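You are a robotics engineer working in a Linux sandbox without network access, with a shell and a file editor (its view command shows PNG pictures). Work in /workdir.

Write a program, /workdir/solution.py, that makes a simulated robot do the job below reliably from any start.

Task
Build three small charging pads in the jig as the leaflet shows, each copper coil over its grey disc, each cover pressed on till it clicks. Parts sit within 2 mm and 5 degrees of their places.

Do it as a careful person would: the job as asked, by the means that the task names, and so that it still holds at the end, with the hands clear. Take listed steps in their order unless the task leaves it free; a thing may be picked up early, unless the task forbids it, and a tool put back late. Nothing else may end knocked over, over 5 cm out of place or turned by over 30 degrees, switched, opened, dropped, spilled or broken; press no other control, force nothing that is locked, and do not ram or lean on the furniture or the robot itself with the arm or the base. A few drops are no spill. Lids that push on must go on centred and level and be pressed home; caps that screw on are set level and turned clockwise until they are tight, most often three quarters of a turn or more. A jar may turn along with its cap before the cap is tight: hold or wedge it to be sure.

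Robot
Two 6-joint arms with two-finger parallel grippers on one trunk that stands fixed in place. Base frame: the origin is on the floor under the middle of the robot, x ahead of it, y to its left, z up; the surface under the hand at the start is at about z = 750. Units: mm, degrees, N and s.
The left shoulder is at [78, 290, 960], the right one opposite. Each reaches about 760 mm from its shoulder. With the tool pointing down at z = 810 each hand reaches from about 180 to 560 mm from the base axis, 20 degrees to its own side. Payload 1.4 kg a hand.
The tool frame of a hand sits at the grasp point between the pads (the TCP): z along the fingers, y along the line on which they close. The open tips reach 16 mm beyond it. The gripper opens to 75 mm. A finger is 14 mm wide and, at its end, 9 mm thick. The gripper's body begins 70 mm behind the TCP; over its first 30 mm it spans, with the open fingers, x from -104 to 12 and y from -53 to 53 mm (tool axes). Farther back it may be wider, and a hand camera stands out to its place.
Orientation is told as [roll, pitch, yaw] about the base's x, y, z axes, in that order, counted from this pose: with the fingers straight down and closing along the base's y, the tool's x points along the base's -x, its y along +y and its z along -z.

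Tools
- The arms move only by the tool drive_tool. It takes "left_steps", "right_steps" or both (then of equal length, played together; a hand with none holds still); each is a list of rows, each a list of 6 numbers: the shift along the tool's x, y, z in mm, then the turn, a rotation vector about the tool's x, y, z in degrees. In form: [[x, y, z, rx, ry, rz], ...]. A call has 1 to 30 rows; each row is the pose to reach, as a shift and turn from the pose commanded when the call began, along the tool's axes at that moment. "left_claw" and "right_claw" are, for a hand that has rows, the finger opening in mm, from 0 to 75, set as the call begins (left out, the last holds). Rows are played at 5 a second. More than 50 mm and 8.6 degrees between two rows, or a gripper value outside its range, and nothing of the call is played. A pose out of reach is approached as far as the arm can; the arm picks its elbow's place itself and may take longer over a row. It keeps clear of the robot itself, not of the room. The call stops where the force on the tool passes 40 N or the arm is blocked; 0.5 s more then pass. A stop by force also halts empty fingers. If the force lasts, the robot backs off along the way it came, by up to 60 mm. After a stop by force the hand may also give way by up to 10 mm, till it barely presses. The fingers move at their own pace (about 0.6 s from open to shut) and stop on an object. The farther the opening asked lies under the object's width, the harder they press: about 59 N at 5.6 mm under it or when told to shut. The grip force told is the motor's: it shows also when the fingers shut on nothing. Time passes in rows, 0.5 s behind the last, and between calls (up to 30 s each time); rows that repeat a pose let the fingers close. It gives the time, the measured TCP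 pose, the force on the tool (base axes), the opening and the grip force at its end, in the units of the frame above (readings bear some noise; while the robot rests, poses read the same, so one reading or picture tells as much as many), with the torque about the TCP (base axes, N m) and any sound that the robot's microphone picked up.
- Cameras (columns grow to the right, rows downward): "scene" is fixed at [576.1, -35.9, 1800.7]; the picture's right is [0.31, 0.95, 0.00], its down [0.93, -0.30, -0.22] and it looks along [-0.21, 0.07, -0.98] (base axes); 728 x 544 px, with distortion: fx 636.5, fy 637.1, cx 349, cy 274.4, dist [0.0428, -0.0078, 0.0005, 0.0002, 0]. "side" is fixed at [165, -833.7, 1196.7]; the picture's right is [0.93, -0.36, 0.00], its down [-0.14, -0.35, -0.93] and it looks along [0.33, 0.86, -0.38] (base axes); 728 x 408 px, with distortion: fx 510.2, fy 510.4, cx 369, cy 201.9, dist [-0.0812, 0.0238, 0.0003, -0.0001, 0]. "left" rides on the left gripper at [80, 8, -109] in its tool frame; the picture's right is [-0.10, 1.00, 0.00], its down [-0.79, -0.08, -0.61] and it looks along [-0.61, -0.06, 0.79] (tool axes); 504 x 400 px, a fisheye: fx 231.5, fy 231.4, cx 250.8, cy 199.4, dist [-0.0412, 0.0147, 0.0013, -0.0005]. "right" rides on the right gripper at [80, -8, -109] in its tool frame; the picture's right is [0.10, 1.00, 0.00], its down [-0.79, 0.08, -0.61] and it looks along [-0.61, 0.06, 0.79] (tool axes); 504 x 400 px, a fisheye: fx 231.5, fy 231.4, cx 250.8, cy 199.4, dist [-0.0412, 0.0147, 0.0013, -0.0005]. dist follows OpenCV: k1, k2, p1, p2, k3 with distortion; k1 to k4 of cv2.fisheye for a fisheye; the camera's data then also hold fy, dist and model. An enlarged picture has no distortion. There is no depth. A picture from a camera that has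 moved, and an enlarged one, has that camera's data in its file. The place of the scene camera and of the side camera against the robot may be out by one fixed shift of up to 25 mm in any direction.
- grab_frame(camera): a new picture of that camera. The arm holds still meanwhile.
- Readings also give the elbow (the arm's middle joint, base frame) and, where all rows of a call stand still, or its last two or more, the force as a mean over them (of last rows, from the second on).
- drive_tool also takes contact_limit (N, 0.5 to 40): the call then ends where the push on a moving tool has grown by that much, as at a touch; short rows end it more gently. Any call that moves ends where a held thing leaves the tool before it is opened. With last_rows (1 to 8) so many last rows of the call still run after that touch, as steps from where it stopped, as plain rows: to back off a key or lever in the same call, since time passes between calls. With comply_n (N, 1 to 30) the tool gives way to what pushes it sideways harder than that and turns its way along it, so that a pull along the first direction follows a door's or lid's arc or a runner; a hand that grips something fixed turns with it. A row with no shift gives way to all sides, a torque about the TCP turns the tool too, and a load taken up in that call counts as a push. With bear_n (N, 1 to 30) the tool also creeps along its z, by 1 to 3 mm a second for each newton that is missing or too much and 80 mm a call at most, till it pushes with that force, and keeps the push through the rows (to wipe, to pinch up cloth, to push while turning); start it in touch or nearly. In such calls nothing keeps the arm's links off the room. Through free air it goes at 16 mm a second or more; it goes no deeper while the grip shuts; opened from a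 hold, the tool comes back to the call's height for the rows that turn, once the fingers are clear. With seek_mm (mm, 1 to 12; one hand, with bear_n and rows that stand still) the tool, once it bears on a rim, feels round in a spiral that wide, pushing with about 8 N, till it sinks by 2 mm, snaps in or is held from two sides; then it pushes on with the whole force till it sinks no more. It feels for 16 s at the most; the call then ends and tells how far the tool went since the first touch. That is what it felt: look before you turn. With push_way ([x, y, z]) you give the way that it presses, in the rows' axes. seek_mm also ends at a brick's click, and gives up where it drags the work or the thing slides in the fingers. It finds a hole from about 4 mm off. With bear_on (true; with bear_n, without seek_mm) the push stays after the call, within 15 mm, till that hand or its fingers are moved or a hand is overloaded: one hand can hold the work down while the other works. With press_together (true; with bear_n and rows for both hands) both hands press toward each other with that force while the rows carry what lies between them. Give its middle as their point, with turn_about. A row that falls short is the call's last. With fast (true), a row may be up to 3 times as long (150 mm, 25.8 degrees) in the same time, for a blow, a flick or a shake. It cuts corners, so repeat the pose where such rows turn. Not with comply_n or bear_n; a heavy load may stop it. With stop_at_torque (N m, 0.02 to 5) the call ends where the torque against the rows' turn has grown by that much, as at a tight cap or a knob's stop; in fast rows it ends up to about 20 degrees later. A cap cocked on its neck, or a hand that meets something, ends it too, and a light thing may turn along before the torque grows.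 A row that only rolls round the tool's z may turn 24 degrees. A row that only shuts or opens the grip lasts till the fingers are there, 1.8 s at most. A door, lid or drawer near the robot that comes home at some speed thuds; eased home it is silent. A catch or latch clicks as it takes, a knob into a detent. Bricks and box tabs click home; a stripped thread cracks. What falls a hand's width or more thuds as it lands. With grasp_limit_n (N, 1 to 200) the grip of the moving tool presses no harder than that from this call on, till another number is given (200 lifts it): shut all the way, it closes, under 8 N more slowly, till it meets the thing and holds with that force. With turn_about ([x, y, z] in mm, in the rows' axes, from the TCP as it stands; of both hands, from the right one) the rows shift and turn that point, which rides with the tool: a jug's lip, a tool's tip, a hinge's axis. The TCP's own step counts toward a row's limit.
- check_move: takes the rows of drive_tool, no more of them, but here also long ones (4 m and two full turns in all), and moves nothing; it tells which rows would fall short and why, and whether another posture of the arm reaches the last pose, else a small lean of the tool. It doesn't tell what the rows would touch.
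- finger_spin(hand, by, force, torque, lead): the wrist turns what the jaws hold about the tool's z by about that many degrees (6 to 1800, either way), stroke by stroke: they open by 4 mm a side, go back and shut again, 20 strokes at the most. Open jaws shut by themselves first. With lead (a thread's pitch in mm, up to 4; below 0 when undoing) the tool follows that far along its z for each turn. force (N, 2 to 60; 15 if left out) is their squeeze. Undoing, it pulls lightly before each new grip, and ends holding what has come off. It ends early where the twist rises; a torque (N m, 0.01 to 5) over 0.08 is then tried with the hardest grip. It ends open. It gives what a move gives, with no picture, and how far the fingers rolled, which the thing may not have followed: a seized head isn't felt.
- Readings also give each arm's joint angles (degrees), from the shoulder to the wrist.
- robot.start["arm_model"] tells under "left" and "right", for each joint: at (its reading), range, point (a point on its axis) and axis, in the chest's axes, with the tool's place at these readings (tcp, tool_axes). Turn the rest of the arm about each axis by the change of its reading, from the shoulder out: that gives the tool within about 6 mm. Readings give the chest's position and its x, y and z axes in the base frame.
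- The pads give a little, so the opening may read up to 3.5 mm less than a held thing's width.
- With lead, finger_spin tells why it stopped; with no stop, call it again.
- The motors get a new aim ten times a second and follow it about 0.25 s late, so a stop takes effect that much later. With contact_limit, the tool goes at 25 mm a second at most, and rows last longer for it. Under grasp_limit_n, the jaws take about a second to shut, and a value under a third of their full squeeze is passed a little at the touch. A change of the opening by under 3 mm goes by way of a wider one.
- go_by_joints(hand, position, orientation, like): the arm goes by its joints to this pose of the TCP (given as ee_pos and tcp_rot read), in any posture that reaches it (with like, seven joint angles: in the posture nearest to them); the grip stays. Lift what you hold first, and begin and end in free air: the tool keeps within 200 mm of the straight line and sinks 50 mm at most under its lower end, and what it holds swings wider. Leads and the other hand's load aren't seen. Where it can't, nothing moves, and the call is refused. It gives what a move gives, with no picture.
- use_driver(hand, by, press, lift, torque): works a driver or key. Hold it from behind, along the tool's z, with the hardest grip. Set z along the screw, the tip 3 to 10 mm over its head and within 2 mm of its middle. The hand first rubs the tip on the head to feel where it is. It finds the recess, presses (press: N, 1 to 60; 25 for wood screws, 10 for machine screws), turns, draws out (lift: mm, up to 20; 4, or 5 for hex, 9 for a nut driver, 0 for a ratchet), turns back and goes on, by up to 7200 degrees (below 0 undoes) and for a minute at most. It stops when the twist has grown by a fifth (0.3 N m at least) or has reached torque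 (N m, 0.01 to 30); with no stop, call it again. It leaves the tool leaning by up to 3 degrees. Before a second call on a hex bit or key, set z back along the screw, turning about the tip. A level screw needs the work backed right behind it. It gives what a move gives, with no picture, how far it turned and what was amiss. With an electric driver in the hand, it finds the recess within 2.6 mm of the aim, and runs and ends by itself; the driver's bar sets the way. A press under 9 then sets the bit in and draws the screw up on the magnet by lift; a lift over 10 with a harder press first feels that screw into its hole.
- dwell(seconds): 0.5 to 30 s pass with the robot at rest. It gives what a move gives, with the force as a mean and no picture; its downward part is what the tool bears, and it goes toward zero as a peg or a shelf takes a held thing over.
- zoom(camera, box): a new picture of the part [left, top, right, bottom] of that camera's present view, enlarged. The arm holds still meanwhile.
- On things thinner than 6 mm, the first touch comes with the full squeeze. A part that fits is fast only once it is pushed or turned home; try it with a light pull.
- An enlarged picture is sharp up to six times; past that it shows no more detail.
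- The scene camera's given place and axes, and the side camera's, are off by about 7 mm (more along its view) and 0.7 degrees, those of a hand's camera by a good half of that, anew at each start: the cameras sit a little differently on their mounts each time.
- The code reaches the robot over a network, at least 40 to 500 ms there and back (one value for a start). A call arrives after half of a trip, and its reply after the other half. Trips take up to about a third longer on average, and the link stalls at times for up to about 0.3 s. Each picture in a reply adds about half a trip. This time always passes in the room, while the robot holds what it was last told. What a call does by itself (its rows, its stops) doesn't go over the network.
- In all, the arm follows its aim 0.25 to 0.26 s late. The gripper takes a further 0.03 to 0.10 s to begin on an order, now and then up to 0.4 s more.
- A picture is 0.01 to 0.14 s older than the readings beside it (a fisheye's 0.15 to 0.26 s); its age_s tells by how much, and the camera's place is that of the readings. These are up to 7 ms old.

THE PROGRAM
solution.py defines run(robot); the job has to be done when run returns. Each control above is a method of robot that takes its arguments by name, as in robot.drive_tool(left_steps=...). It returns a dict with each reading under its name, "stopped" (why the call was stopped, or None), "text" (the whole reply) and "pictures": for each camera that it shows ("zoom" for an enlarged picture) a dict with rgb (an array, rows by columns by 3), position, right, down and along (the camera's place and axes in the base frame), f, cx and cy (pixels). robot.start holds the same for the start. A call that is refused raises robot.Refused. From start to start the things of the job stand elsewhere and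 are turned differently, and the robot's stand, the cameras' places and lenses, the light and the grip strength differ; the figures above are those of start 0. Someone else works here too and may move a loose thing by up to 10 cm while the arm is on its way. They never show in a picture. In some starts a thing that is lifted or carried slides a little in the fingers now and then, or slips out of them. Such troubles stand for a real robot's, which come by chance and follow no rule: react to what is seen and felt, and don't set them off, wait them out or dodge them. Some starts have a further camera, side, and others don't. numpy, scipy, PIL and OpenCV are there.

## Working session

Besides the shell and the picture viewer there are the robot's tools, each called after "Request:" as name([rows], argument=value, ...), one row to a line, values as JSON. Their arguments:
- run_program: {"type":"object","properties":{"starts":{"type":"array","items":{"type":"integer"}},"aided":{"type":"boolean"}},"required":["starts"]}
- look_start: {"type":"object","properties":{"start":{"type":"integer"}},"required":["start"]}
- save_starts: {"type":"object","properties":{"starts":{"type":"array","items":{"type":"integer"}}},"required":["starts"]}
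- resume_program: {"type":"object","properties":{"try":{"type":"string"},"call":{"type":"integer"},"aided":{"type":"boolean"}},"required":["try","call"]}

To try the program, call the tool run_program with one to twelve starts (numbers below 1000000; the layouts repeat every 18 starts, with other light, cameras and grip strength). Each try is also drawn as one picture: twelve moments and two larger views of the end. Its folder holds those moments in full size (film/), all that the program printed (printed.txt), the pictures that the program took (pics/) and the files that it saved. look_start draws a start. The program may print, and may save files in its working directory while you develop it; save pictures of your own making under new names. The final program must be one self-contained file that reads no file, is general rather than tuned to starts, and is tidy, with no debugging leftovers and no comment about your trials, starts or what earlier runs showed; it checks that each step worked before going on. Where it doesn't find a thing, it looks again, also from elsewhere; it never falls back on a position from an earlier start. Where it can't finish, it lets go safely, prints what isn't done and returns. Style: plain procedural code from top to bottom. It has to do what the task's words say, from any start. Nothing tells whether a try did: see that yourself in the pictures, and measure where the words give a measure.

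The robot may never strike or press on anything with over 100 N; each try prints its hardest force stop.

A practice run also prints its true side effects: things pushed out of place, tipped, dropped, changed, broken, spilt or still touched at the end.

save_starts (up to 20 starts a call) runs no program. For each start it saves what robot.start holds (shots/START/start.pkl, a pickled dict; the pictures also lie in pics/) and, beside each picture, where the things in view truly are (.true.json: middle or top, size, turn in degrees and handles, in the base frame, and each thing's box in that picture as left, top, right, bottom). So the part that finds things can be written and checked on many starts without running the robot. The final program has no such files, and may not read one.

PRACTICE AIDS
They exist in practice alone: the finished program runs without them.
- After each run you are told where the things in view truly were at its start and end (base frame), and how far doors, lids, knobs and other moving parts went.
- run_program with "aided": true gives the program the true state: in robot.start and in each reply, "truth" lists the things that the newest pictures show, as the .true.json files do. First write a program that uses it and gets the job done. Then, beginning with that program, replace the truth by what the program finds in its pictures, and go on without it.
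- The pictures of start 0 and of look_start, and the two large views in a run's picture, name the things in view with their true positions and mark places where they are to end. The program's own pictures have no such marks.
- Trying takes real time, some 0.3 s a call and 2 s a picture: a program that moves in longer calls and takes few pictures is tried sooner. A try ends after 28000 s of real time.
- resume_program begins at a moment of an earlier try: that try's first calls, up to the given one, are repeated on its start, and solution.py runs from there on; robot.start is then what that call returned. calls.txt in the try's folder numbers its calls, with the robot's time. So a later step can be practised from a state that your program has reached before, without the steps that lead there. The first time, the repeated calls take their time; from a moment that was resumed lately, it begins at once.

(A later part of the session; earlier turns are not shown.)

```bash
cd /workdir; cat dev/p4_job.py
```

```text
# ---------------------------------------------------------------- choosing a grip
# A hold tells where the pads meet a part (x, y, z), how wide it is there, and how high the fingertips end.
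# A seat is a body and the place on it where a part is to lie.

HOLDS = {
    'shell': dict(x=0, y=0, z=1.2, width=56, tips=-4.5),
    'disc': dict(x=0, y=0, z=1, width=45, tips=-2.4),
    'coil': dict(x=0, y=0, z=0.9, width=40, tips=-1.9),
    'board': dict(x=0, y=0, z=0.8, width=44, tips=-2.2),
    'cover': dict(x=0, y=0, z=5.5, width=56, tips=1.5),
}
POST_HOLD = dict(x=POST_X, y=0, z=7, width=8.7, tips=FLOOR)
HIGH_HOLD = dict(x=0, y=0, z=7, width=56, tips=4.4)
SIDE_HOLD = dict(x=0, y=0, z=0.8, width=16.7, tips=-2.2)
END_HOLD = dict(x=0, y=14, z=0.8, width=16.7, tips=-5)
GRIP_FORCE, OPENING = 22, 14
# How far above its seat a part first meets what guides it, and the height at which it must be centred on it.
ENTRY = {'shell': (4.7, 2.7), 'disc': (6.0, 4.5), 'coil': (4.0, 2.6), 'board': (5.4, 4.0), 'cover': (2.4, 1.0)}
# The way of the held end of a board that is turned over, along and above the middle of its two supports.
SWIVEL_UP, SWIVEL_DOWN = [(-30, 23.5), (-20, 28), (-11, 29), (0, 28)], [(15, 16), (15, 3)]
SWIVEL_LEAN = tool_axes((0, -35, 180))
# Points on the end of a finger, and the foremost corners of the gripper.
FINGER_END = np.array([(x, y, z) for z, back in ((17.2, -8), (12, -10), (4, -15), (-10, -24))
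                       for x in np.linspace(back, 8, 5) for y in (0, 4.5, 9)])
CORNERS = [(-104, -53, -70), (-104, 53, -70), (0, 0, 17)]


def place(seat):
    return seat[0]['T'] @ seat[1]


def seat_of(cell, kind, k):
    if kind == 'shell':
        return cell['jig'], flat(0, NESTS[k], 0.1)
    x, z = dict(disc=(POST_X, FLOOR), coil=(POST_X, FLOOR + 2), board=(PINS_X, FLOOR), cover=(0, 2.3))[kind]
    return cell['pads'][k]['shell'], flat(x, 0, z)


def free_seats(cell, part):
    """Where else the part can rest: the empty places of its tray and, for a shell, the empty nests."""
    seats = [(part['tray'], slot) for kind, slot in part['tray']['slots'] if kind == part['kind']]
    seats += [seat_of(cell, 'shell', k) for k in range(3) if part['kind'] == 'shell']
    free = apart_from_others(cell, part)
    return [seat for seat in seats if free(place(seat))]


def spot(hold):
    return np.array([hold['x'], hold['y'], hold['z']], float)


def grip_pose(hold, pitch, skew):
    """The tool's pose in the part's frame, leaning forward by pitch and turned by skew."""
    R = turn((0, 0, skew)) @ turn((0, -pitch, 0)) @ POINTING_DOWN
    pad = np.array([1 + np.clip(pitch / 4, -3, 3), 0, 0])
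    pad[2] = (hold['z'] + ((FINGERTIP - pad) @ R[2]).min() - hold['tips']) / R[2, 2]
    return pose(spot(hold) - R @ (pad if -20 < pitch < 40 else (0, 0, 12.5)), R)


def is_stray(part):
    """Whether the part lies off any seat, so that its height and tilt are open."""
    return bool(part['sigma'][2] > 0)


def like_turns(arm, kind, T, most):
    """Turns of a part at T that make no difference to it; a round one is turned to suit the arm."""
    if kind in ROUND:
        return [flat(0, 0, 0, np.clip(outward(arm, T), -limit, limit) - yaw_of(T)) for limit in most]
    return [np.eye(4)] + [flat(0, 0, 0, 180)] * (kind == 'cover')


def has_room(cell, arm, T):
    """Whether the hand at T is clear of the robot's trunk and of the leaflet behind the peg board."""
    back = apply(nudged(T, -arm_error(arm, arm['q'])), (60, 0, -150))
    x, y, z = apply(inv(cell['peg board']['T']) @ T, CORNERS).T
    return T[2, 2] < -0.79 and (back[0] > 195 or abs(back[1]) > 280) and ((x < 84 + 0.58 * z) | (np.abs(y) > 235)).all()


def strain(cell, arm, T):
    """A cost for the tool pose T that grows as the elbow straightens, since the arm then lands less exactly."""
    if np.linalg.norm(apply(T, (-45, 0, -240))[:2] - arm['points'][0, :2]) > 580 or not has_room(cell, arm, T):
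        return np.inf
    q, short = posture(arm, raised(T, 12))
    return (max(0, 60 - q[2]) / 6.5) ** 3 if short < 0.5 and q[2] > LEAST_ELBOW + 4 else np.inf


def blocked(cell, part, T, width):
    """How far the fingers at T would have to rise to close on the part without meeting anything else."""
    widths = width + np.linspace(0, OPENING, 3)
    P = apply(T, np.vstack([(FINGER_END + (0, w / 2, 0)) * (1, s, 1) for s in (1, -1) for w in widths]))
    rise = TABLE - P[:, 2].min()
    for b in cell['bodies']:
        if b is not part and not b.get('lost') and ('slots' in b or np.linalg.norm((b['T'] - T)[:2, 3]) < 100):
            Q = apply(inv(b['T']), P)
            for planes in b['model']['bulk']:
                over = (Q[:, :2] @ planes[:-2, :2].T < planes[:-2, 3] + planes[:-2, 2] * planes[-2, 3]).all(1)
                rise = max([rise, *(planes[-1, 3] - Q[over, 2])])
    return rise


def grips_for(part, purpose):
    """The ways to hold a part, as (hold, the tool's pose in the part's frame, cost).

    The purpose 'fit' takes grips that suit the part's seat; a stray part may be taken off its middle. 'carry' also
    allows a shell by its post, which reaches farther, and a board from any side. 'turn' takes a board by one end.
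    """
    kind, stray = part['kind'], is_stray(part)
    if purpose == 'turn':
        holds = [(dict(END_HOLD, y=s * END_HOLD['y']), 90 * s) for s in (1, -1)]
        return [(hold, grip_pose(hold, pitch, skew), 15 + pitch) for hold, skew in holds for pitch in range(-15, 1, 5)]
    holds = [(HOLDS[kind], 0, 0)]
    if stray and kind == 'cover':
        holds += [(dict(HIGH_HOLD, x=x), 0, 2 + abs(x) / 3) for x in (0, -20, 20)]
    if stray and kind in ('shell', 'board'):
        holds += [(dict(HOLDS[kind], x=x), 0, 4) for x in ((-8, 8) if kind == 'shell' else (-4, 4))]
    if purpose == 'carry' and kind == 'shell':
        holds += [(POST_HOLD, skew, 15) for skew in (90, -90) + (0, 180) * stray]
    if purpose == 'carry' and kind == 'board':
        rolled, on_supports = abs(part['T'][2, 0]), abs(part['T'][2, 3] - RESTING) < 3
        holds += [(HOLDS[kind], 180, 0)]
        holds += [(SIDE_HOLD, skew, 2 + min(30, 140 * rolled + 30 * on_supports)) for skew in (90, -90)]
    pitches = range(-45, 80, 5) if purpose == 'carry' and kind in SMALL else range(-10 * stray, 36, 5)
    return [(hold, grip_pose(hold, pitch, skew), abs(pitch) + extra)
            for hold, skew, extra in holds for pitch in pitches]


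def plan(cell, part, target=None, purpose='fit'):
    """The easiest grip with which one arm both takes the part and reaches the pose target, or None."""
    kind, stray, options = part['kind'], is_stray(part), []
    for (hold, G, extra), arm in itertools.product(grips_for(part, purpose), cell['arms']):
        turns = like_turns(arm, kind, part['T'], [35])
        if stray and kind in ROUND:
            turns = [flat(0, 0, 0, yaw - yaw_of(part['T'])) for yaw in range(-105, 106, 15)]
        for S in turns:
            T = part['T'] @ S @ G
            cost = extra + np.linalg.norm(T[:2, 3] - arm['points'][0, :2]) / 100
            cost += sum(10 for other in part.get('missed', ()) if (np.abs(gap(T, other)) < (3, 3, 9, 12, 12, 12)).all())
            if stray and has_room(cell, arm, T):
                rise = blocked(cell, part, raised(T, max(0.3, -hold['tips'])), hold['width'])
                cost += 12 * max(0, rise - 0.7) + 0.5 * tilt_of(T @ pose(R=POINTING_DOWN)) + abs(tool_angles(T)[2]) / 30
            options.append(dict(cost=cost, arm=arm, hold=hold, G=G, turn=S, seat_turn=np.eye(4)))
            options[-1]['lean'] = (round(tilt_of(G @ pose(R=POINTING_DOWN))), round(tool_angles(G)[2]), hold['x'], hold['y'], hold['tips'])  #D
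    best = dict(cost=np.inf)
    for way in sorted(options, key=lambda o: o['cost']):
        arm = way['arm']
        if way['cost'] < best['cost']:
            way['strain'] = strain(cell, arm, part['T'] @ way['turn'] @ way['G'])
            way['cost'] += way['strain']
        if way['cost'] < best['cost'] and target is not None:
            turns = like_turns(arm, kind, target, [0, 30])
            ends = [(strain(cell, arm, target @ S @ way['G']) + k, S) for k, S in enumerate(turns)]
            extra, way['seat_turn'] = min(ends, key=lambda end: end[0])
            way['cost'] += extra
        best = min(best, way, key=lambda o: o['cost'])
    return best if best['cost'] < np.inf else None


# ---------------------------------------------------------------- taking and setting down

def servo(cell, arm, goal, tolerance, hover=0, tries=8):
    """Moves and looks till the hand is within tolerance of goal(), as miss counts it."""
    held = arm['holds']
    for attempt in range(tries + 1):
        error = miss(arm, arm['q'], goal(), hover)
        print('  servo', error)  #D
        if (np.abs(error) < np.array(tolerance) * (1 + 0.1 * attempt)).all():
            return True
        if attempt == tries or not adjust(cell, arm, goal(), tolerance, hover):
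            return False
        if not look(cell, arm) or arm['holds'] is not held:
            return False


def draw_up(cell, arm):
    move(cell, arm, raised(hand_pose(arm), 25), step=5)


def let_go(cell, arm):
    """Opens the fingers a little and draws the hand up."""
    if arm['holds']:
        arm['holds']['T'], arm['holds'] = hand_pose(arm) @ arm['grip'], None
    follow(cell, arm, [arm['q']])
    set_claw(cell, arm, arm['width'] + 7)
    draw_up(cell, arm)


def pick(cell, part, way):
    """Takes the part and lifts it clear; tells whether it is in the fingers."""
    arm, hold, stray = way['arm'], way['hold'], is_stray(part)
    part['T'] = part['T'] @ way['turn']

    def goal(height=0):
        return raised(part['T'] @ way['G'], height)

    def in_sight():
        return part['match'] > 0.28

    opening = hold['width'] + OPENING
    travel(cell, arm, goal(55), opening)
    if not (look(cell, arm, 4, (part, (3, 3, stray, 2 * stray, 2 * stray, 3)), close=False) and in_sight()
            and shows_its_side(arm['view'][0][0], arm['view'][1], part)):
        part['lost'] = True
        return False
    if strain(cell, arm, goal()) > way['strain'] + 25:
        print('NOTE farther than planned')  #D
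        return False
    feel = stray and hold['tips'] < 0 or hold is POST_HOLD
    hover, tolerance = feel * (1.5 + max(0, -hold['tips'])), (1.5, 1.0, 0.7 + 0.5 * (feel or stray), 0.8, 2, 2)
    if not (move(cell, arm, goal(16), step=12) and look(cell, arm, 1.5) and in_sight()
            and servo(cell, arm, lambda: goal(16), (4, 3, 5, 3, 3, 4)) and in_sight()
            and servo(cell, arm, lambda: goal(hover), tolerance) and in_sight()):
        part['missed'] = part.get('missed', []) + [goal()]
        draw_up(cell, arm)
        jump(cell, arm, arm['q'])
        return False
    if feel:
        backed = hold is POST_HOLD or blocked(cell, part, goal(), hold['width']) > -hold['tips'] - 1.5
        print('  feel', backed)  #D
        move(cell, arm, goal(-3 * backed), push=True)
    set_claw(cell, arm, 0, grasp_limit_n=GRIP_FORCE)
    print('  closed', arm['width'])  #D
    if not -4 < arm['width'] - hold['width'] < 2:
        part.update(missed=part.get('missed', []) + [goal()], lost=stray and arm['width'] < 3)
        set_claw(cell, arm, opening)
        draw_up(cell, arm)
        return False
    grip = inv(hand_pose(arm)) @ part['T']
    grip[1, 3] -= apply(grip, spot(hold))[1]
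    arm.update({'holds': part, 'grip': grip, 'grip match': 1.0, 'slip width': hold['width'] - 5.5})
    part['stocked'] = False
    draw_up(cell, arm)
    if arm['holds']:
        look(cell, arm, 1.5)
    print('  grip vs plan', gap(inv(way['G']), arm['grip']), 'width', arm['width'], 'tips %.2f' % tip_depth(arm))  #D
    return arm['holds'] is part


def tip_depth(arm):
    """How far the fingertips reach below the part in the hand."""
    tips = [FINGERTIP + (0, s * arm['width'] / 2, 0) for s in (1, -1)]
    return -apply(inv(arm['grip']), np.vstack(tips))[:, 2].min()


def seat_grip(cell, arm, target, G):
    """The tool's pose that sets the held part on the pose target, as level as the arm's reach allows."""
    for share in np.linspace(0, 1, 6):
        slant = share * turn_vector(G[:3, :3] @ arm['grip'][:3, :3])
        T = target @ pose(R=turn(slant)) @ inv(arm['grip'])
        if has_room(cell, arm, T) and posture(arm, raised(T, 8))[1] < 1:
            break
    return T


def insert(cell, arm, target, G, slack):
    """Carries the held part over target() and lowers it onto its guide; tells whether it has gone in.

    slack widens the tolerances for a place that has no guide. A cover that has clicked goes in like its shell.
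    """
    kind, snaps = 'shell' if arm['holds'].get('clicked') else arm['holds']['kind'], cell['snaps']
    entry, mouth = np.array(ENTRY[kind]) + (kind in SMALL) * max(0, tip_depth(arm) - ENTRY[kind][1] - 0.5)
    tolerance = np.minimum(np.array([0.55, 0.55, 1.5, 1.2, 1.5, 0.8]) * slack, 2)

    def goal(height=0):
        return raised(seat_grip(cell, arm, target(), G), height)

    def offset():
        return gap(target(), hand_pose(arm) @ arm['grip'])

    def seen(degrees=0):
        return arm['holds'] and look(cell, arm, degrees)

    if not (travel(cell, arm, goal(45)) and seen(4) and move(cell, arm, goal(entry + 10), step=12) and seen(1.5)):
        return False
    for attempt in range(5):
        centred = servo(cell, arm, lambda: goal(mouth), tolerance, entry + 3.5 - mouth)
        if not arm['holds']:
            return False
        lowest = 0 if kind in ('shell', 'cover') else max(0, tip_depth(arm))
        for depth in (2, 7) if centred else ():
            if depth == 2:
                swing(cell, arm, lowest - depth - offset()[2], push=True)
            else:
                adjust(cell, arm, goal(lowest - depth), tolerance, push=True)
            if cell['snaps'] > snaps or not seen():
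                return cell['snaps'] > snaps
            aside, height = np.hypot(*offset()[:2]) / slack, offset()[2]
            print('  down', depth, offset(), 'lowest %.2f' % lowest, arm['force'])  #D
            home = 2 if kind == 'cover' and depth > 2 else max(lowest + 0.8, mouth - 1, slack / 2)
            if cell['snaps'] > snaps or aside < 1.4 and height < home:
                return True
            if aside > 2.5:
                break
        if centred and aside < 1 and height < mouth + 0.5 * slack and attempt > 0:
            return True
        swing(cell, arm, entry + 3.5 - offset()[2])
        if cell['snaps'] > snaps and arm['holds']:
            return swing(cell, arm, -2 - offset()[2], push=True)
        if not seen():
            return False
    return False


def carry(cell, part, seat, way):
    """Takes the part, sets it on the seat, lets go and looks how it lies."""
    arm, slack, snaps = way['arm'], 3 if seat[0] is part['tray'] else 1, cell['snaps']

    def target():
        return place(seat) @ way['seat_turn']

    print('==', part['kind'], part['T'][:3, 3], 'to', place(seat)[:2, 3], arm['name'], way['lean'], '%.0f' % way['cost'], cell['time'])  #D
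< truncated lines 310-396 >
...default('rng', np.random.default_rng(int(abs(cell['jig']['T'][0, 3]) * 1000)))  #D
    if not part.get('dropped') and part['kind'] in DROPS:  #D
        part['dropped'], here = True, hand_pose(arm)  #D
        d = gap(here, raised(target @ inv(arm['grip']), 45)) * (rng.uniform(0.1, 1) ** 1.4) * (rng.random() < 0.7)  #D
        T = nudged(here, d + np.r_[rng.normal(0, 4, 2) - (2, 0), 0, rng.normal(0, 4, 2), 0]); T[2, 3] = RESTING + rng.uniform(42, 65)  #D
        travel(cell, arm, T)  #D
        if arm['holds']:  #D
            part.update(T=hand_pose(arm) @ arm['grip'], lost=True)  #D
            arm['holds'] = None  #D
            set_claw(cell, arm, arm['width'] + 8)  #D
            print('NOTE test drop', part['T'][:3, 3])  #D
DROPS = ('board', 'cover')  #D


def lies_on(part, seat, slack=1):
    """Whether the part, as last inspected, lies flat on the seat; the map then takes it to be there."""
    T = place(seat)
    d, tilt = gap(T, part['T']), tilt_of(part['T'])
    twist = 0 if part['kind'] in ROUND else (d[5] + 90) % 180 - 90 if part['kind'] == 'cover' else d[5]
    print('  placed', d, 'tilt %.1f' % tilt) if np.hypot(d[0], d[1]) < 15 else 0  #D
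    if (d[2] + 0.3 * tilt > 2.6 or d[2] < -4 or tilt > 5.5 or is_overturned(part)
            or np.hypot(d[0], d[1]) > 1.6 * slack + max(0, -d[2]) or abs(twist) > 4 * slack):
        return False
    x, y = T[:2, 3] + d[:2] * (part['kind'] != 'disc')
    part.update(T=flat(x, y, T[2, 3], yaw_of(part['T'])), sigma=np.array([0.5, 0.5, 0, 0, 0, 0.4]) * slack)
    return True


def press_cover(cell, k, cover):
    """Presses the middle of a cover with shut fingers till it clicks."""
    def goal(height):
        return place(seat_of(cell, 'cover', k)) @ pose((1, 0, 28 + height), POINTING_DOWN)

    arm, before = cell['arms'][int(goal(0)[1, 3] < 0)], cell['snaps']
    if wake(cell, arm):
        travel(cell, arm, goal(35), 0)
        look(cell, arm, 4, close=False)
        move(cell, arm, goal(12))
        for force in (12, 28):
            if (cell['snaps'] == before and look(cell, arm, 2)
                    and servo(cell, arm, lambda: goal(6), (1.5, 1.5, 2, 2, 2, 6))):
                move(cell, arm, goal(-1), step=3, push=True)
                play(cell, arm, [arm['aim']] * 12, bear_n=force)
                print('  pressed', force, arm['force'])  #D
                play(cell, arm, [raised(arm['aim'], 15 + force)])
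                jump(cell, arm, joints_for(arm, goal(18), arm['q']))
        travel(cell, arm, goal(18), 70)
        inspect(cell, arm, cover, 5)


def draw_near(cell, cover):
    """Hooks a far cover with shut fingers and slides it nearer, till it tips over its rail and faces the hand."""
    arm, rack = cell['arms'][int(cover['T'][1, 3] < 0)], cover['tray']

    def on_rack():
        return apply(inv(rack['T']), cover['T'][:3, 3])

    def hook(R, x, height=0):
        edge = R @ (1, -9 * np.sign(R[2, 1]), FINGERTIP[0, 2])
        return rack['T'] @ pose((x + 31, on_rack()[1], 3.2 + height) - edge, R)

    leans = [(roll, turn((0, -roll, 0)) @ turn((0, 0, skew)) @ POINTING_DOWN)
             for roll in (20, 25, 30, 35) for skew in (90, -90)]
    cost, R = min(((roll + strain(cell, arm, hook(R, on_rack()[0] + 10)), R) for roll, R in leans), key=lambda o: o[0])
    print('== slide', cover['T'][:3, 3], tool_angles(pose(R=R)), cost, cell['time'])  #D

    def behind(height=0):
        return hook(R, on_rack()[0] + 10, height)

    if not (cost < np.inf and wake(cell, arm) and travel(cell, arm, behind(45), 0)):
        return
    if (look(cell, arm, 4, (cover, (3, 3, 0, 0, 0, 3)), close=False) and cover['match'] > 0.28
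            and move(cell, arm, behind(16), step=12) and look(cell, arm, 1.5)
            and servo(cell, arm, behind, (2.5, 3, 1.3, 3, 3, 4))):
        start = on_rack()[0]
        end = round(start, -2) - 24
        for x in np.linspace(start + 10, end, 4)[1:]:
            move(cell, arm, hook(R, x), step=2.5)
            print('  pulled', tip_gap(hand_pose(arm), hook(R, x)), arm['force'])  #D
        cover['T'] = nudged(cover['T'], np.r_[(end - start) * rack['T'][:3, 0], 0, 0, 0])
        move(cell, arm, hook(R, end + 12, 14), step=3)
    draw_up(cell, arm)
    tipped = [nudged(cover['T'], np.r_[0, 0, -a / 7, -a * rack['T'][:3, 1]]) for a in (0, 13, 17, 21)]
    inspect(cell, arm, cover, 14, tipped)
    print('  slid', cover['T'][:3, 3], on_rack(), yaw_of(cover['T']), tilt_of(cover['T']))  #D


# ---------------------------------------------------------------- the job

def viewpoint(cell, T, before):
    """An arm and a hand pose, unlike those before, from which a part at T shows its face whichever way it is tipped."""
    options = []
    for arm, skew, lean in itertools.product(cell['arms'], range(-75, 76, 25), (0, 10, 20, 30)):
        R = turn((0, 0, outward(arm, T))) @ turn((0, -lean, 0)) @ turn((0, 0, skew)) @ POINTING_DOWN
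        ray = R @ arm['mount'][:3, 2]
        view = pose(np.r_[T[:2, 3], RESTING - 5] + 55 * ray / ray[2], R)
        face = -ray[2] * T[2, 2] - abs(ray[:2] @ T[:2, 2])
        cost = strain(cell, arm, view) - 60 * min(face, 0.6) + abs(skew) / 20 + lean / 10
        options.append((cost + 30 * sum(np.linalg.norm(gap(view, other)) < 50 for other in before), arm, view))
    cost, arm, view = min(options, key=lambda o: o[0])
    return (arm, view) if cost < np.inf else (None, None)


def find_again(cell, part):
    """Looks for a part that is not where it was: in the scene camera first, then with a hand from close by."""
    last, views = flat(*part['T'][:2, 3], RESTING, yaw_of(part['T'])), []
    tried = part.get('missed', [])[1:]
    for reach in (150, 200, 300, 300):
        for arm in cell['arms']:
            park(cell, arm)
        top, C, free = overhead(cell['robot']), cell['scene'], apart_from_others(cell, part)
        pickle.dump((dict(top), part['kind'], last, {k: v for k, v in cell.items() if k not in ('robot', 'arms', 'first view')}), open('lost%d.pkl' % cell['time'], 'wb'))  #D
        for tray in cell['bodies']:
            if 'slots' in tray and tray is not cell['jig']:
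                follow_tray(top, C, tray, cell['bodies'])
        print('NOTE lost', part['kind'], last[:3, 3])  #D
        places = from_above(top, cell['first view'], C, dict(part, T=last), free, reach) + [last]
        T = min(places, key=lambda S: sum(np.linalg.norm((S - other)[:2, 3]) < 15 for other in tried))
        tried.append(T)
        part['T'] = flat(*T[:2, 3], RESTING, yaw_of(T))
        arm, view = viewpoint(cell, T, views)
        if arm and wake(cell, arm):
            views.append(view)
            print('  view', arm['name'], tool_angles(view), view[:3, 3])  #D
            travel(cell, arm, view, 70)
            tilts = [12, 25] + [40] * (part['kind'] in SMALL)
            starts = [raised(S, z - S[2, 3]) for S in [T] + tilted(part['T'], tilts) for z in (753, 764, 775)]
            starts += [S @ flat(0, 0, 0, 180) for S in starts if part['kind'] == 'board']
            if inspect(cell, arm, part, 45 if T is last else 12, starts):
                print('NOTE found', part['T'][:3, 3], 'yaw %.0f tilt %.0f' % (yaw_of(part['T']), tilt_of(part['T'])))  #D
                return True
    return False


def detour(cell, part, seat, cost):
    """A free seat by way of which the part gets to its own more easily than at this cost, and the grip to get there."""
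    options = []
    for stop in free_seats(cell, part) if part['kind'] in ('shell', 'cover') else ():
        T = place(stop)
        if all(np.linalg.norm((T - other)[:2, 3]) > 20 for other in part.get('stops', []) + [part['T'], place(seat)]):
            first = plan(cell, part, T, 'carry' if stop[0] is part['tray'] else 'fit')
            second = first and plan(cell, dict(part, T=T, sigma=np.array(PART_SIGMA)), place(seat))
            onward = second['cost'] if second else 200
            if first and max(first['cost'], onward) < cost - 8:
                options.append((first['cost'] + onward, stop, first))
    return min(options, key=lambda o: o[0])[1:] if options else None


def lies_far(cell, part):
    """Whether the part is a cover that lies on its rails, too far out for a sure grip."""
    x, y, z = apply(inv(part['tray']['T']), part['T'][:3, 3])
    on_rails = abs(x - round(x, -2)) < 20 and abs(x) < 120 and abs(y) < 30 and z > -3 and tilt_of(part['T']) < 6
    return part['kind'] == 'cover' and on_rails and (plan(cell, part) or dict(strain=np.inf))['strain'] > 28


def bring(cell, part, seat, purpose='fit'):
    """Takes the part to the seat, or to a place from which it gets there more easily; tells whether there is a way."""
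    way = plan(cell, part, place(seat), purpose)
    cost = way['cost'] if way else 999
    other = cost > 33 and detour(cell, part, seat, cost)
    rough = cost > 50 and part['kind'] in SMALL and is_stray(part) and plan(cell, part, purpose='carry')
    if rough and rough['cost'] + 15 < cost:
        lay_flat(cell, part, seat, rough)
    elif other:
        carry(cell, part, *other)
        part['stops'] = part.get('stops', []) + [part['T']]
    elif way:
        carry(cell, part, seat, way)
    return bool(way or other or rough)


def right_board(cell, board):
    """Brings an overturned board onto the outermost free supports, or turns it there; tells whether there is a way."""
    seat = max(free_seats(cell, board), key=lambda s: abs(place(s)[1, 3]), default=None)
    if not seat:
        return False
    x, y, z = gap(place(seat), board['T'])[:3]
    if abs(x) > 5 or abs(y) > 9 or z < -3 or abs(board['T'][0, 1]) > 0.3:
        return bring(cell, board, (seat[0], seat[1] @ flat(0, 0, 0, 180 * (abs(yaw_of(board['T'])) > 120))), 'carry')
    way = plan(cell, board, purpose='turn')
    if way:
        turn_over(cell, board, seat, way)
    return bool(way)


def fit_part(cell, part, k):
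    """Puts a part in its place in pad k, taking it up anew where it doesn't lie flat; tells whether it does."""
    seat, snaps, cover = seat_of(cell, part['kind'], k), cell['snaps'], part['kind'] == 'cover'
    for _ in range(12):
        if cell['time'] > cell['cap']: return False  #D
        if part.get('lost') and not find_again(cell, part):
            return False
        d = gap(place(seat), part['T'])
        if cover and cell['snaps'] == snaps and np.hypot(d[0], d[1]) < 2 + max(0, -d[2]) and d[2] < 3.5:
            press_cover(cell, k, part)
            if part['lost']:
                continue
        part['clicked'] = cell['snaps'] > snaps or part.get('clicked', False)
        home = not cover or part['clicked'] or gap(place(seat), part['T'])[2] < 0.4
        if home and lies_on(part, seat, 1 + 0.3 * part['clicked']):
            return True
        if is_stray(part):
            any(lies_on(part, other, 3 if other[0] is part['tray'] else 1) for other in free_seats(cell, part))
        if lies_far(cell, part):
            draw_near(cell, part)
        elif not (right_board(cell, part) if is_overturned(part) else bring(cell, part, seat)):
            return False
    return False


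def next_pair(cell, parts, nests):
    """The part to fit next and its nest: of the best way to share the parts out, the hardest pair within reach.

    That leaves free places for the detours that a far nest or a far part needs.
    """
    ways = [[plan(cell, part, place(seat_of(cell, part['kind'], k))) for k in nests] for part in parts]
    costs = np.array([[min(way['cost'], 70) if way else 80.0 for way in row] for row in ways], float)
    far = costs.min(1) > 33
    costs[far] += costs.min(0)
    columns = range(len(nests))
    order = min(itertools.permutations(range(len(parts)), len(nests)), key=lambda o: (costs[o, columns] ** 2).sum())
    k = max(columns, key=lambda j: costs[order[j], j] * (not far[order[j]]))
    return order[k], nests[k]


def CHECKPOINT(cell):  #D
    pickle.dump({k: v for k, v in cell.items() if k not in ('robot', 'first view')} | dict(arms=[{k: v for k, v in a.items() if k != 'view'} for a in cell['arms']]), open('cp_%d.pkl' % cell['time'], 'wb'))  #D
    print('CHECKPOINT', cell['time'])  #D


def build(cell):
    """Goes through the leaflet's steps, each for all three pads, with a second round for what had to be put off."""
    for arm in cell['arms'][::-1]:
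        wake(cell, arm)
    for (step, kind), _ in itertools.product(enumerate(HOLDS), range(2)):
        if DROPS and kind == 'cover' and kind not in DROPS: break  #D
        parts = [b for b in cell['bodies'] if b['kind'] == kind and all(pad.get(kind) is not b for pad in cell['pads'])]
        nests = [k for k, pad in enumerate(cell['pads']) if len(pad) == step]
        while nests:
            i, k = next_pair(cell, parts, nests)
            part = parts.pop(i)
            nests.remove(k)
            if fit_part(cell, part, k):
                cell['pads'][k][kind] = part
                if kind == 'shell':
                    part['nest'] = place(seat_of(cell, kind, k))
            else: print('FAIL', kind, k)  #D
            CHECKPOINT(cell)  #D


def map_table(cell):
    """Surveys the table with the arms aside, and again with them elsewhere if a fixture is not seen."""
    for x, y, z in ((0, 0, 0), (-70, 70, 40), (-60, -120, 60)):
        for arm in cell['arms']:
            jump(cell, arm, posture(arm, pose((x, y * arm['side'], z)) @ rest_pose(arm))[0])
            arm['parked'] = True
        cell['first view'] = overhead(cell['robot'])
        cell['bodies'], cell['scene'] = survey(cell['first view'])
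        if cell['bodies']:
            cell.update({b['kind']: b for b in cell['bodies'] if 'slots' in b})
            return True
    return False


def run(robot):
    arms = [make_arm(robot.start, name) for name in ('left', 'right')]
    cell = dict(robot=robot, arms=arms, pads=[{}, {}, {}], snaps=0)
    cell['loud'] = True  #D
    take_readings(cell, robot.start)
    if not map_table(cell):
        print('Nothing is built: the jig or a tray of parts is not to be seen.')
        return
    cell['cap'] = 3600  #D
    true = [t['centre'][:2] for t in (lambda t: t['things'] if isinstance(t, dict) else t)(robot.start.get('truth') or []) if t['name'] == 'circuit board']  #D
    cell['shift'] = cell['jig']['T'][:2, 3] - (np.unique(true, axis=0).mean(0) - (108, 0)) if true else 1e3  #D
    print('shift', cell['shift'])  #D
    try:
        build(cell)
    except robot.Refused as refusal:
        print('The robot refused a call:', refusal)
    for arm in cell['arms']:
        if arm['holds']:
            swing(cell, arm, RESTING - (hand_pose(arm) @ arm['grip'])[2, 3], push=True)
            let_go(cell, arm)
        park(cell, arm)
    for k, pad in enumerate(cell['pads']):
        missing = [kind for kind in HOLDS if kind not in pad]
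        print(f'Pad {k + 1} is not done, it lacks: ' + ', '.join(missing) if missing else f'Pad {k + 1} is built.')
    say([len(pad) for pad in cell['pads']], cell['snaps'], cell['time'])  #D
```

```bash
cd /workdir; sed -n 305,400p dev/p4_job.py; cat dev/sm.sh dev/ep.sh dev/lg.sh
```

```text
    def target():
        return place(seat) @ way['seat_turn']

    print('==', part['kind'], part['T'][:3, 3], 'to', place(seat)[:2, 3], arm['name'], way['lean'], '%.0f' % way['cost'], cell['time'])  #D
    if not wake(cell, arm):
        return
    if pick(cell, part, way):
        TEST_DROP(cell, arm, target())  #D
        seated = any(cell['snaps'] > snaps or arm['holds'] and insert(cell, arm, target, way['G'], slack)
                     for _ in range(2))
        if arm['holds'] and not seated:
            print('NOTE not seated')  #D
            travel(cell, arm, raised(seat_grip(cell, arm, target(), way['G']), 20))
            move(cell, arm, seat_grip(cell, arm, target(), way['G']), step=3, push=True)
        if arm['holds']:
            let_go(cell, arm)
    if not part.get('lost'):
        inspect(cell, arm, part, 10, seated=target() if part['kind'] in ROUND else None)


def lay_flat(cell, part, seat, way):
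    """Takes a small part that lies awkwardly and sets it down between the peg board's pegs, where it falls flat."""
    arm, tray = way['arm'], cell['peg board']
    print('== lay', part['kind'], part['T'][:3, 3], 'tilt %.0f yaw %.0f' % (tilt_of(part['T']), yaw_of(part['T'])), arm['name'], way['lean'], '%.0f' % way['cost'], cell['time'])  #D
    if wake(cell, arm) and pick(cell, part, way):
        held, options = np.vstack([apply(arm['grip'], part['model']['P']), FINGERTIP]), []
        for y, yaw, pitch in itertools.product((-50, 50), range(-90, 91, 30), (-10, 5, 20, 33)):
            R = tool_axes((0, -pitch, yaw))
            T = pose((-14, y, 0) - R @ arm['grip'][:3, 3], R)
            T = tray['T'] @ raised(T, -11 - apply(T, held)[:, 2].min())
            twist = abs(yaw_of(T @ arm['grip'])) * (part['kind'] == 'board' and not is_overturned(part)) + abs(yaw) / 3
            cost = tilt_of(T @ arm['grip']) + twist / 3 + 12 * max(0, blocked(cell, part, T, arm['width']) - 1)
            options.append((cost + min(strain(cell, arm, T), 999) + abs(T[1, 3] - place(seat)[1, 3]) / 10, T))
        T = min(options, key=lambda o: o[0])[1]
        print('  lay at', tool_angles(T), T[:3, 3], 'tilt %.0f' % tilt_of(T @ arm['grip']), 'cost %.0f' % min(o[0] for o in options))  #D
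        if travel(cell, arm, raised(T, 35)) and arm['holds']:
            look(cell, arm, 4)
            move(cell, arm, raised(T, -1.5), step=4, push=True)
        if arm['holds']:
            let_go(cell, arm)
            part['T'] = flat(*part['T'][:2, 3], RESTING - 11, yaw_of(part['T']))
    if not part.get('lost'):
        inspect(cell, arm, part, 14)


def turn_over(cell, board, seat, way):
    """Turns a board over that lies on a pair of supports with its back up.

    The fingers hold it lightly by one end and let the other hang. That end catches on the first support,
    so the board swivels in the fingers as they pass over it, and comes to lie on the supports again.
    """
    arm, held_end = way['arm'], spot(way['hold'])
    heading = flat(0, 0, 0, 90 * arm['side'])
    print('== turn', board['T'][:3, 3], 'tilt %.0f yaw %.0f' % (tilt_of(board['T']), yaw_of(board['T'])), arm['name'], way['lean'], '%.0f' % way['cost'], cell['time'])  #D

    def hinge_at(x, z):
        return place(seat) @ heading @ pose((x, 0, z) - SWIVEL_LEAN @ apply(arm['grip'], held_end), SWIVEL_LEAN)

    def start(height=0):
        x, _, z = SWIVEL_LEAN @ arm['grip'][:3, 1] * -np.sign(held_end[1]) * (22 + END_HOLD['y'])
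        return hinge_at(-16 - x, height - 7 - z)

    def sweep(points):
        path = [arm['q']]
        for x, z in points:
            path += straight(arm, path[-1], hinge_at(x, z), 2.5)
        if arm['holds']:
            follow(cell, arm, path[1:], push=True)
        print('  swept', points[-1], apply(inv(place(seat) @ heading) @ hand_pose(arm) @ arm['grip'], held_end), arm['width'], arm['force'])  #D
        DBG(cell, 'swept', [snap(cell, arm, WIDE_VIEW)], hand_pose(arm) @ arm['mount'], [])  #D
        return apply(inv(place(seat) @ heading) @ hand_pose(arm) @ arm['grip'], held_end)[0]

    if wake(cell, arm) and pick(cell, board, way):
        travel(cell, arm, start(35))
        if arm['holds'] and look(cell, arm, 4):
            servo(cell, arm, start, (2, 1.5, 1.5, 3, 3, 3))
        if arm['holds']:
            set_claw(cell, arm, 0, grasp_limit_n=4)
            sweep(SWIVEL_UP)
            any(sweep([(x, 26)]) > 3 for x in (9, 15, 21, 27))
            sweep(SWIVEL_DOWN)
        if arm['holds']:
            let_go(cell, arm)
            board.update(model=MODELS['board'], T=place(seat))
    if not board.get('lost'):
        inspect(cell, arm, board, 14, [S @ flat(0, 0, 0, yaw) for S in tilted(board['T'], [14]) for yaw in (0, 180)])


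def TEST_DROP(cell, arm, target):  #D
    part = arm['holds']  #D
    rng = cell.setdefault('rng', np.random.default_rng(int(abs(cell['jig']['T'][0, 3]) * 1000)))  #D
    if not part.get('dropped') and part['kind'] in DROPS:  #D
        part['dropped'], here = True, hand_pose(arm)  #D
        d = gap(here, raised(target @ inv(arm['grip']), 45)) * (rng.uniform(0.1, 1) ** 1.4) * (rng.random() < 0.7)  #D
        T = nudged(here, d + np.r_[rng.normal(0, 4, 2) - (2, 0), 0, rng.normal(0, 4, 2), 0]); T[2, 3] = RESTING + rng.uniform(42, 65)  #D
#!/bin/bash
for f in /workdir/runs/$1*/log.txt; do echo "--- $f" | sed 's/.*runs.//; s/.log.txt//' | tr '\n' ' '; grep "^==\|NOTE\|FAIL\|STOPPED\|REACH\|pressed\|SOUND" $f | sed -E 's/ +/ /g; s/\[ /[/g; s/ \]/]/g; s/([0-9])\.[0-9]*/\1/g; s/ ?NOTE //' | awk '/^==/{printf "%s@%s ", substr($2,1,3), $NF; next} /swaying/{printf "~"; next} /grip changed/{printf "g"; next} /SOUND.*snap/{printf "! "; next} /pressed/{printf "P%s ", $2; next} /STOPPED.*held/{next} {printf "{%s} ", substr($0,1,45)}'; echo; done
#!/bin/bash
# ep.sh RUN_START : one line per drop episode
for f in /workdir/runs/$1*/log.txt; do echo "--- $f" | sed 's/.*runs.//; s/.log.txt//' | tr '\n' ' '; awk '/^== lay/{s=s "L"; next} /^==/{k=$2; s=s "c"} /test drop/{s=s "D"} /NOTE slipped/{s=s "S"} /NOTE lost/{s=s "?"} /NOTE found/{s=s "f" $NF} /not seated/{s=s "n"} /FAIL/{s=s "FAIL"} /CHECKPOINT/{printf "%s:%s ", substr(k,1,2), s; s=""}' $f; echo; done
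#!/bin/bash
# lg.sh RUN : short summary ; lg.sh RUN pattern n [width] : n lines from pattern
f=/workdir/runs/$1/log.txt; [ -f $f ] || f=$(ls -d /workdir/runs/$1*/ | head -1)log.txt
if [ -z "$2" ]; then awk '/look /{l=$2} /^==|down|placed|closed|grip vs|STOP|SOUND|press|FAIL|NOTE/{print l,$0}' $f; else grep -m1 -A$3 -- "$2" $f; fi | sed -E 's/ +/ /g; s/\[ /[/g; s/ \]/]/g; s/(\.[0-9])[0-9]+/\1/g' | cut -c1-${4:-120}
```

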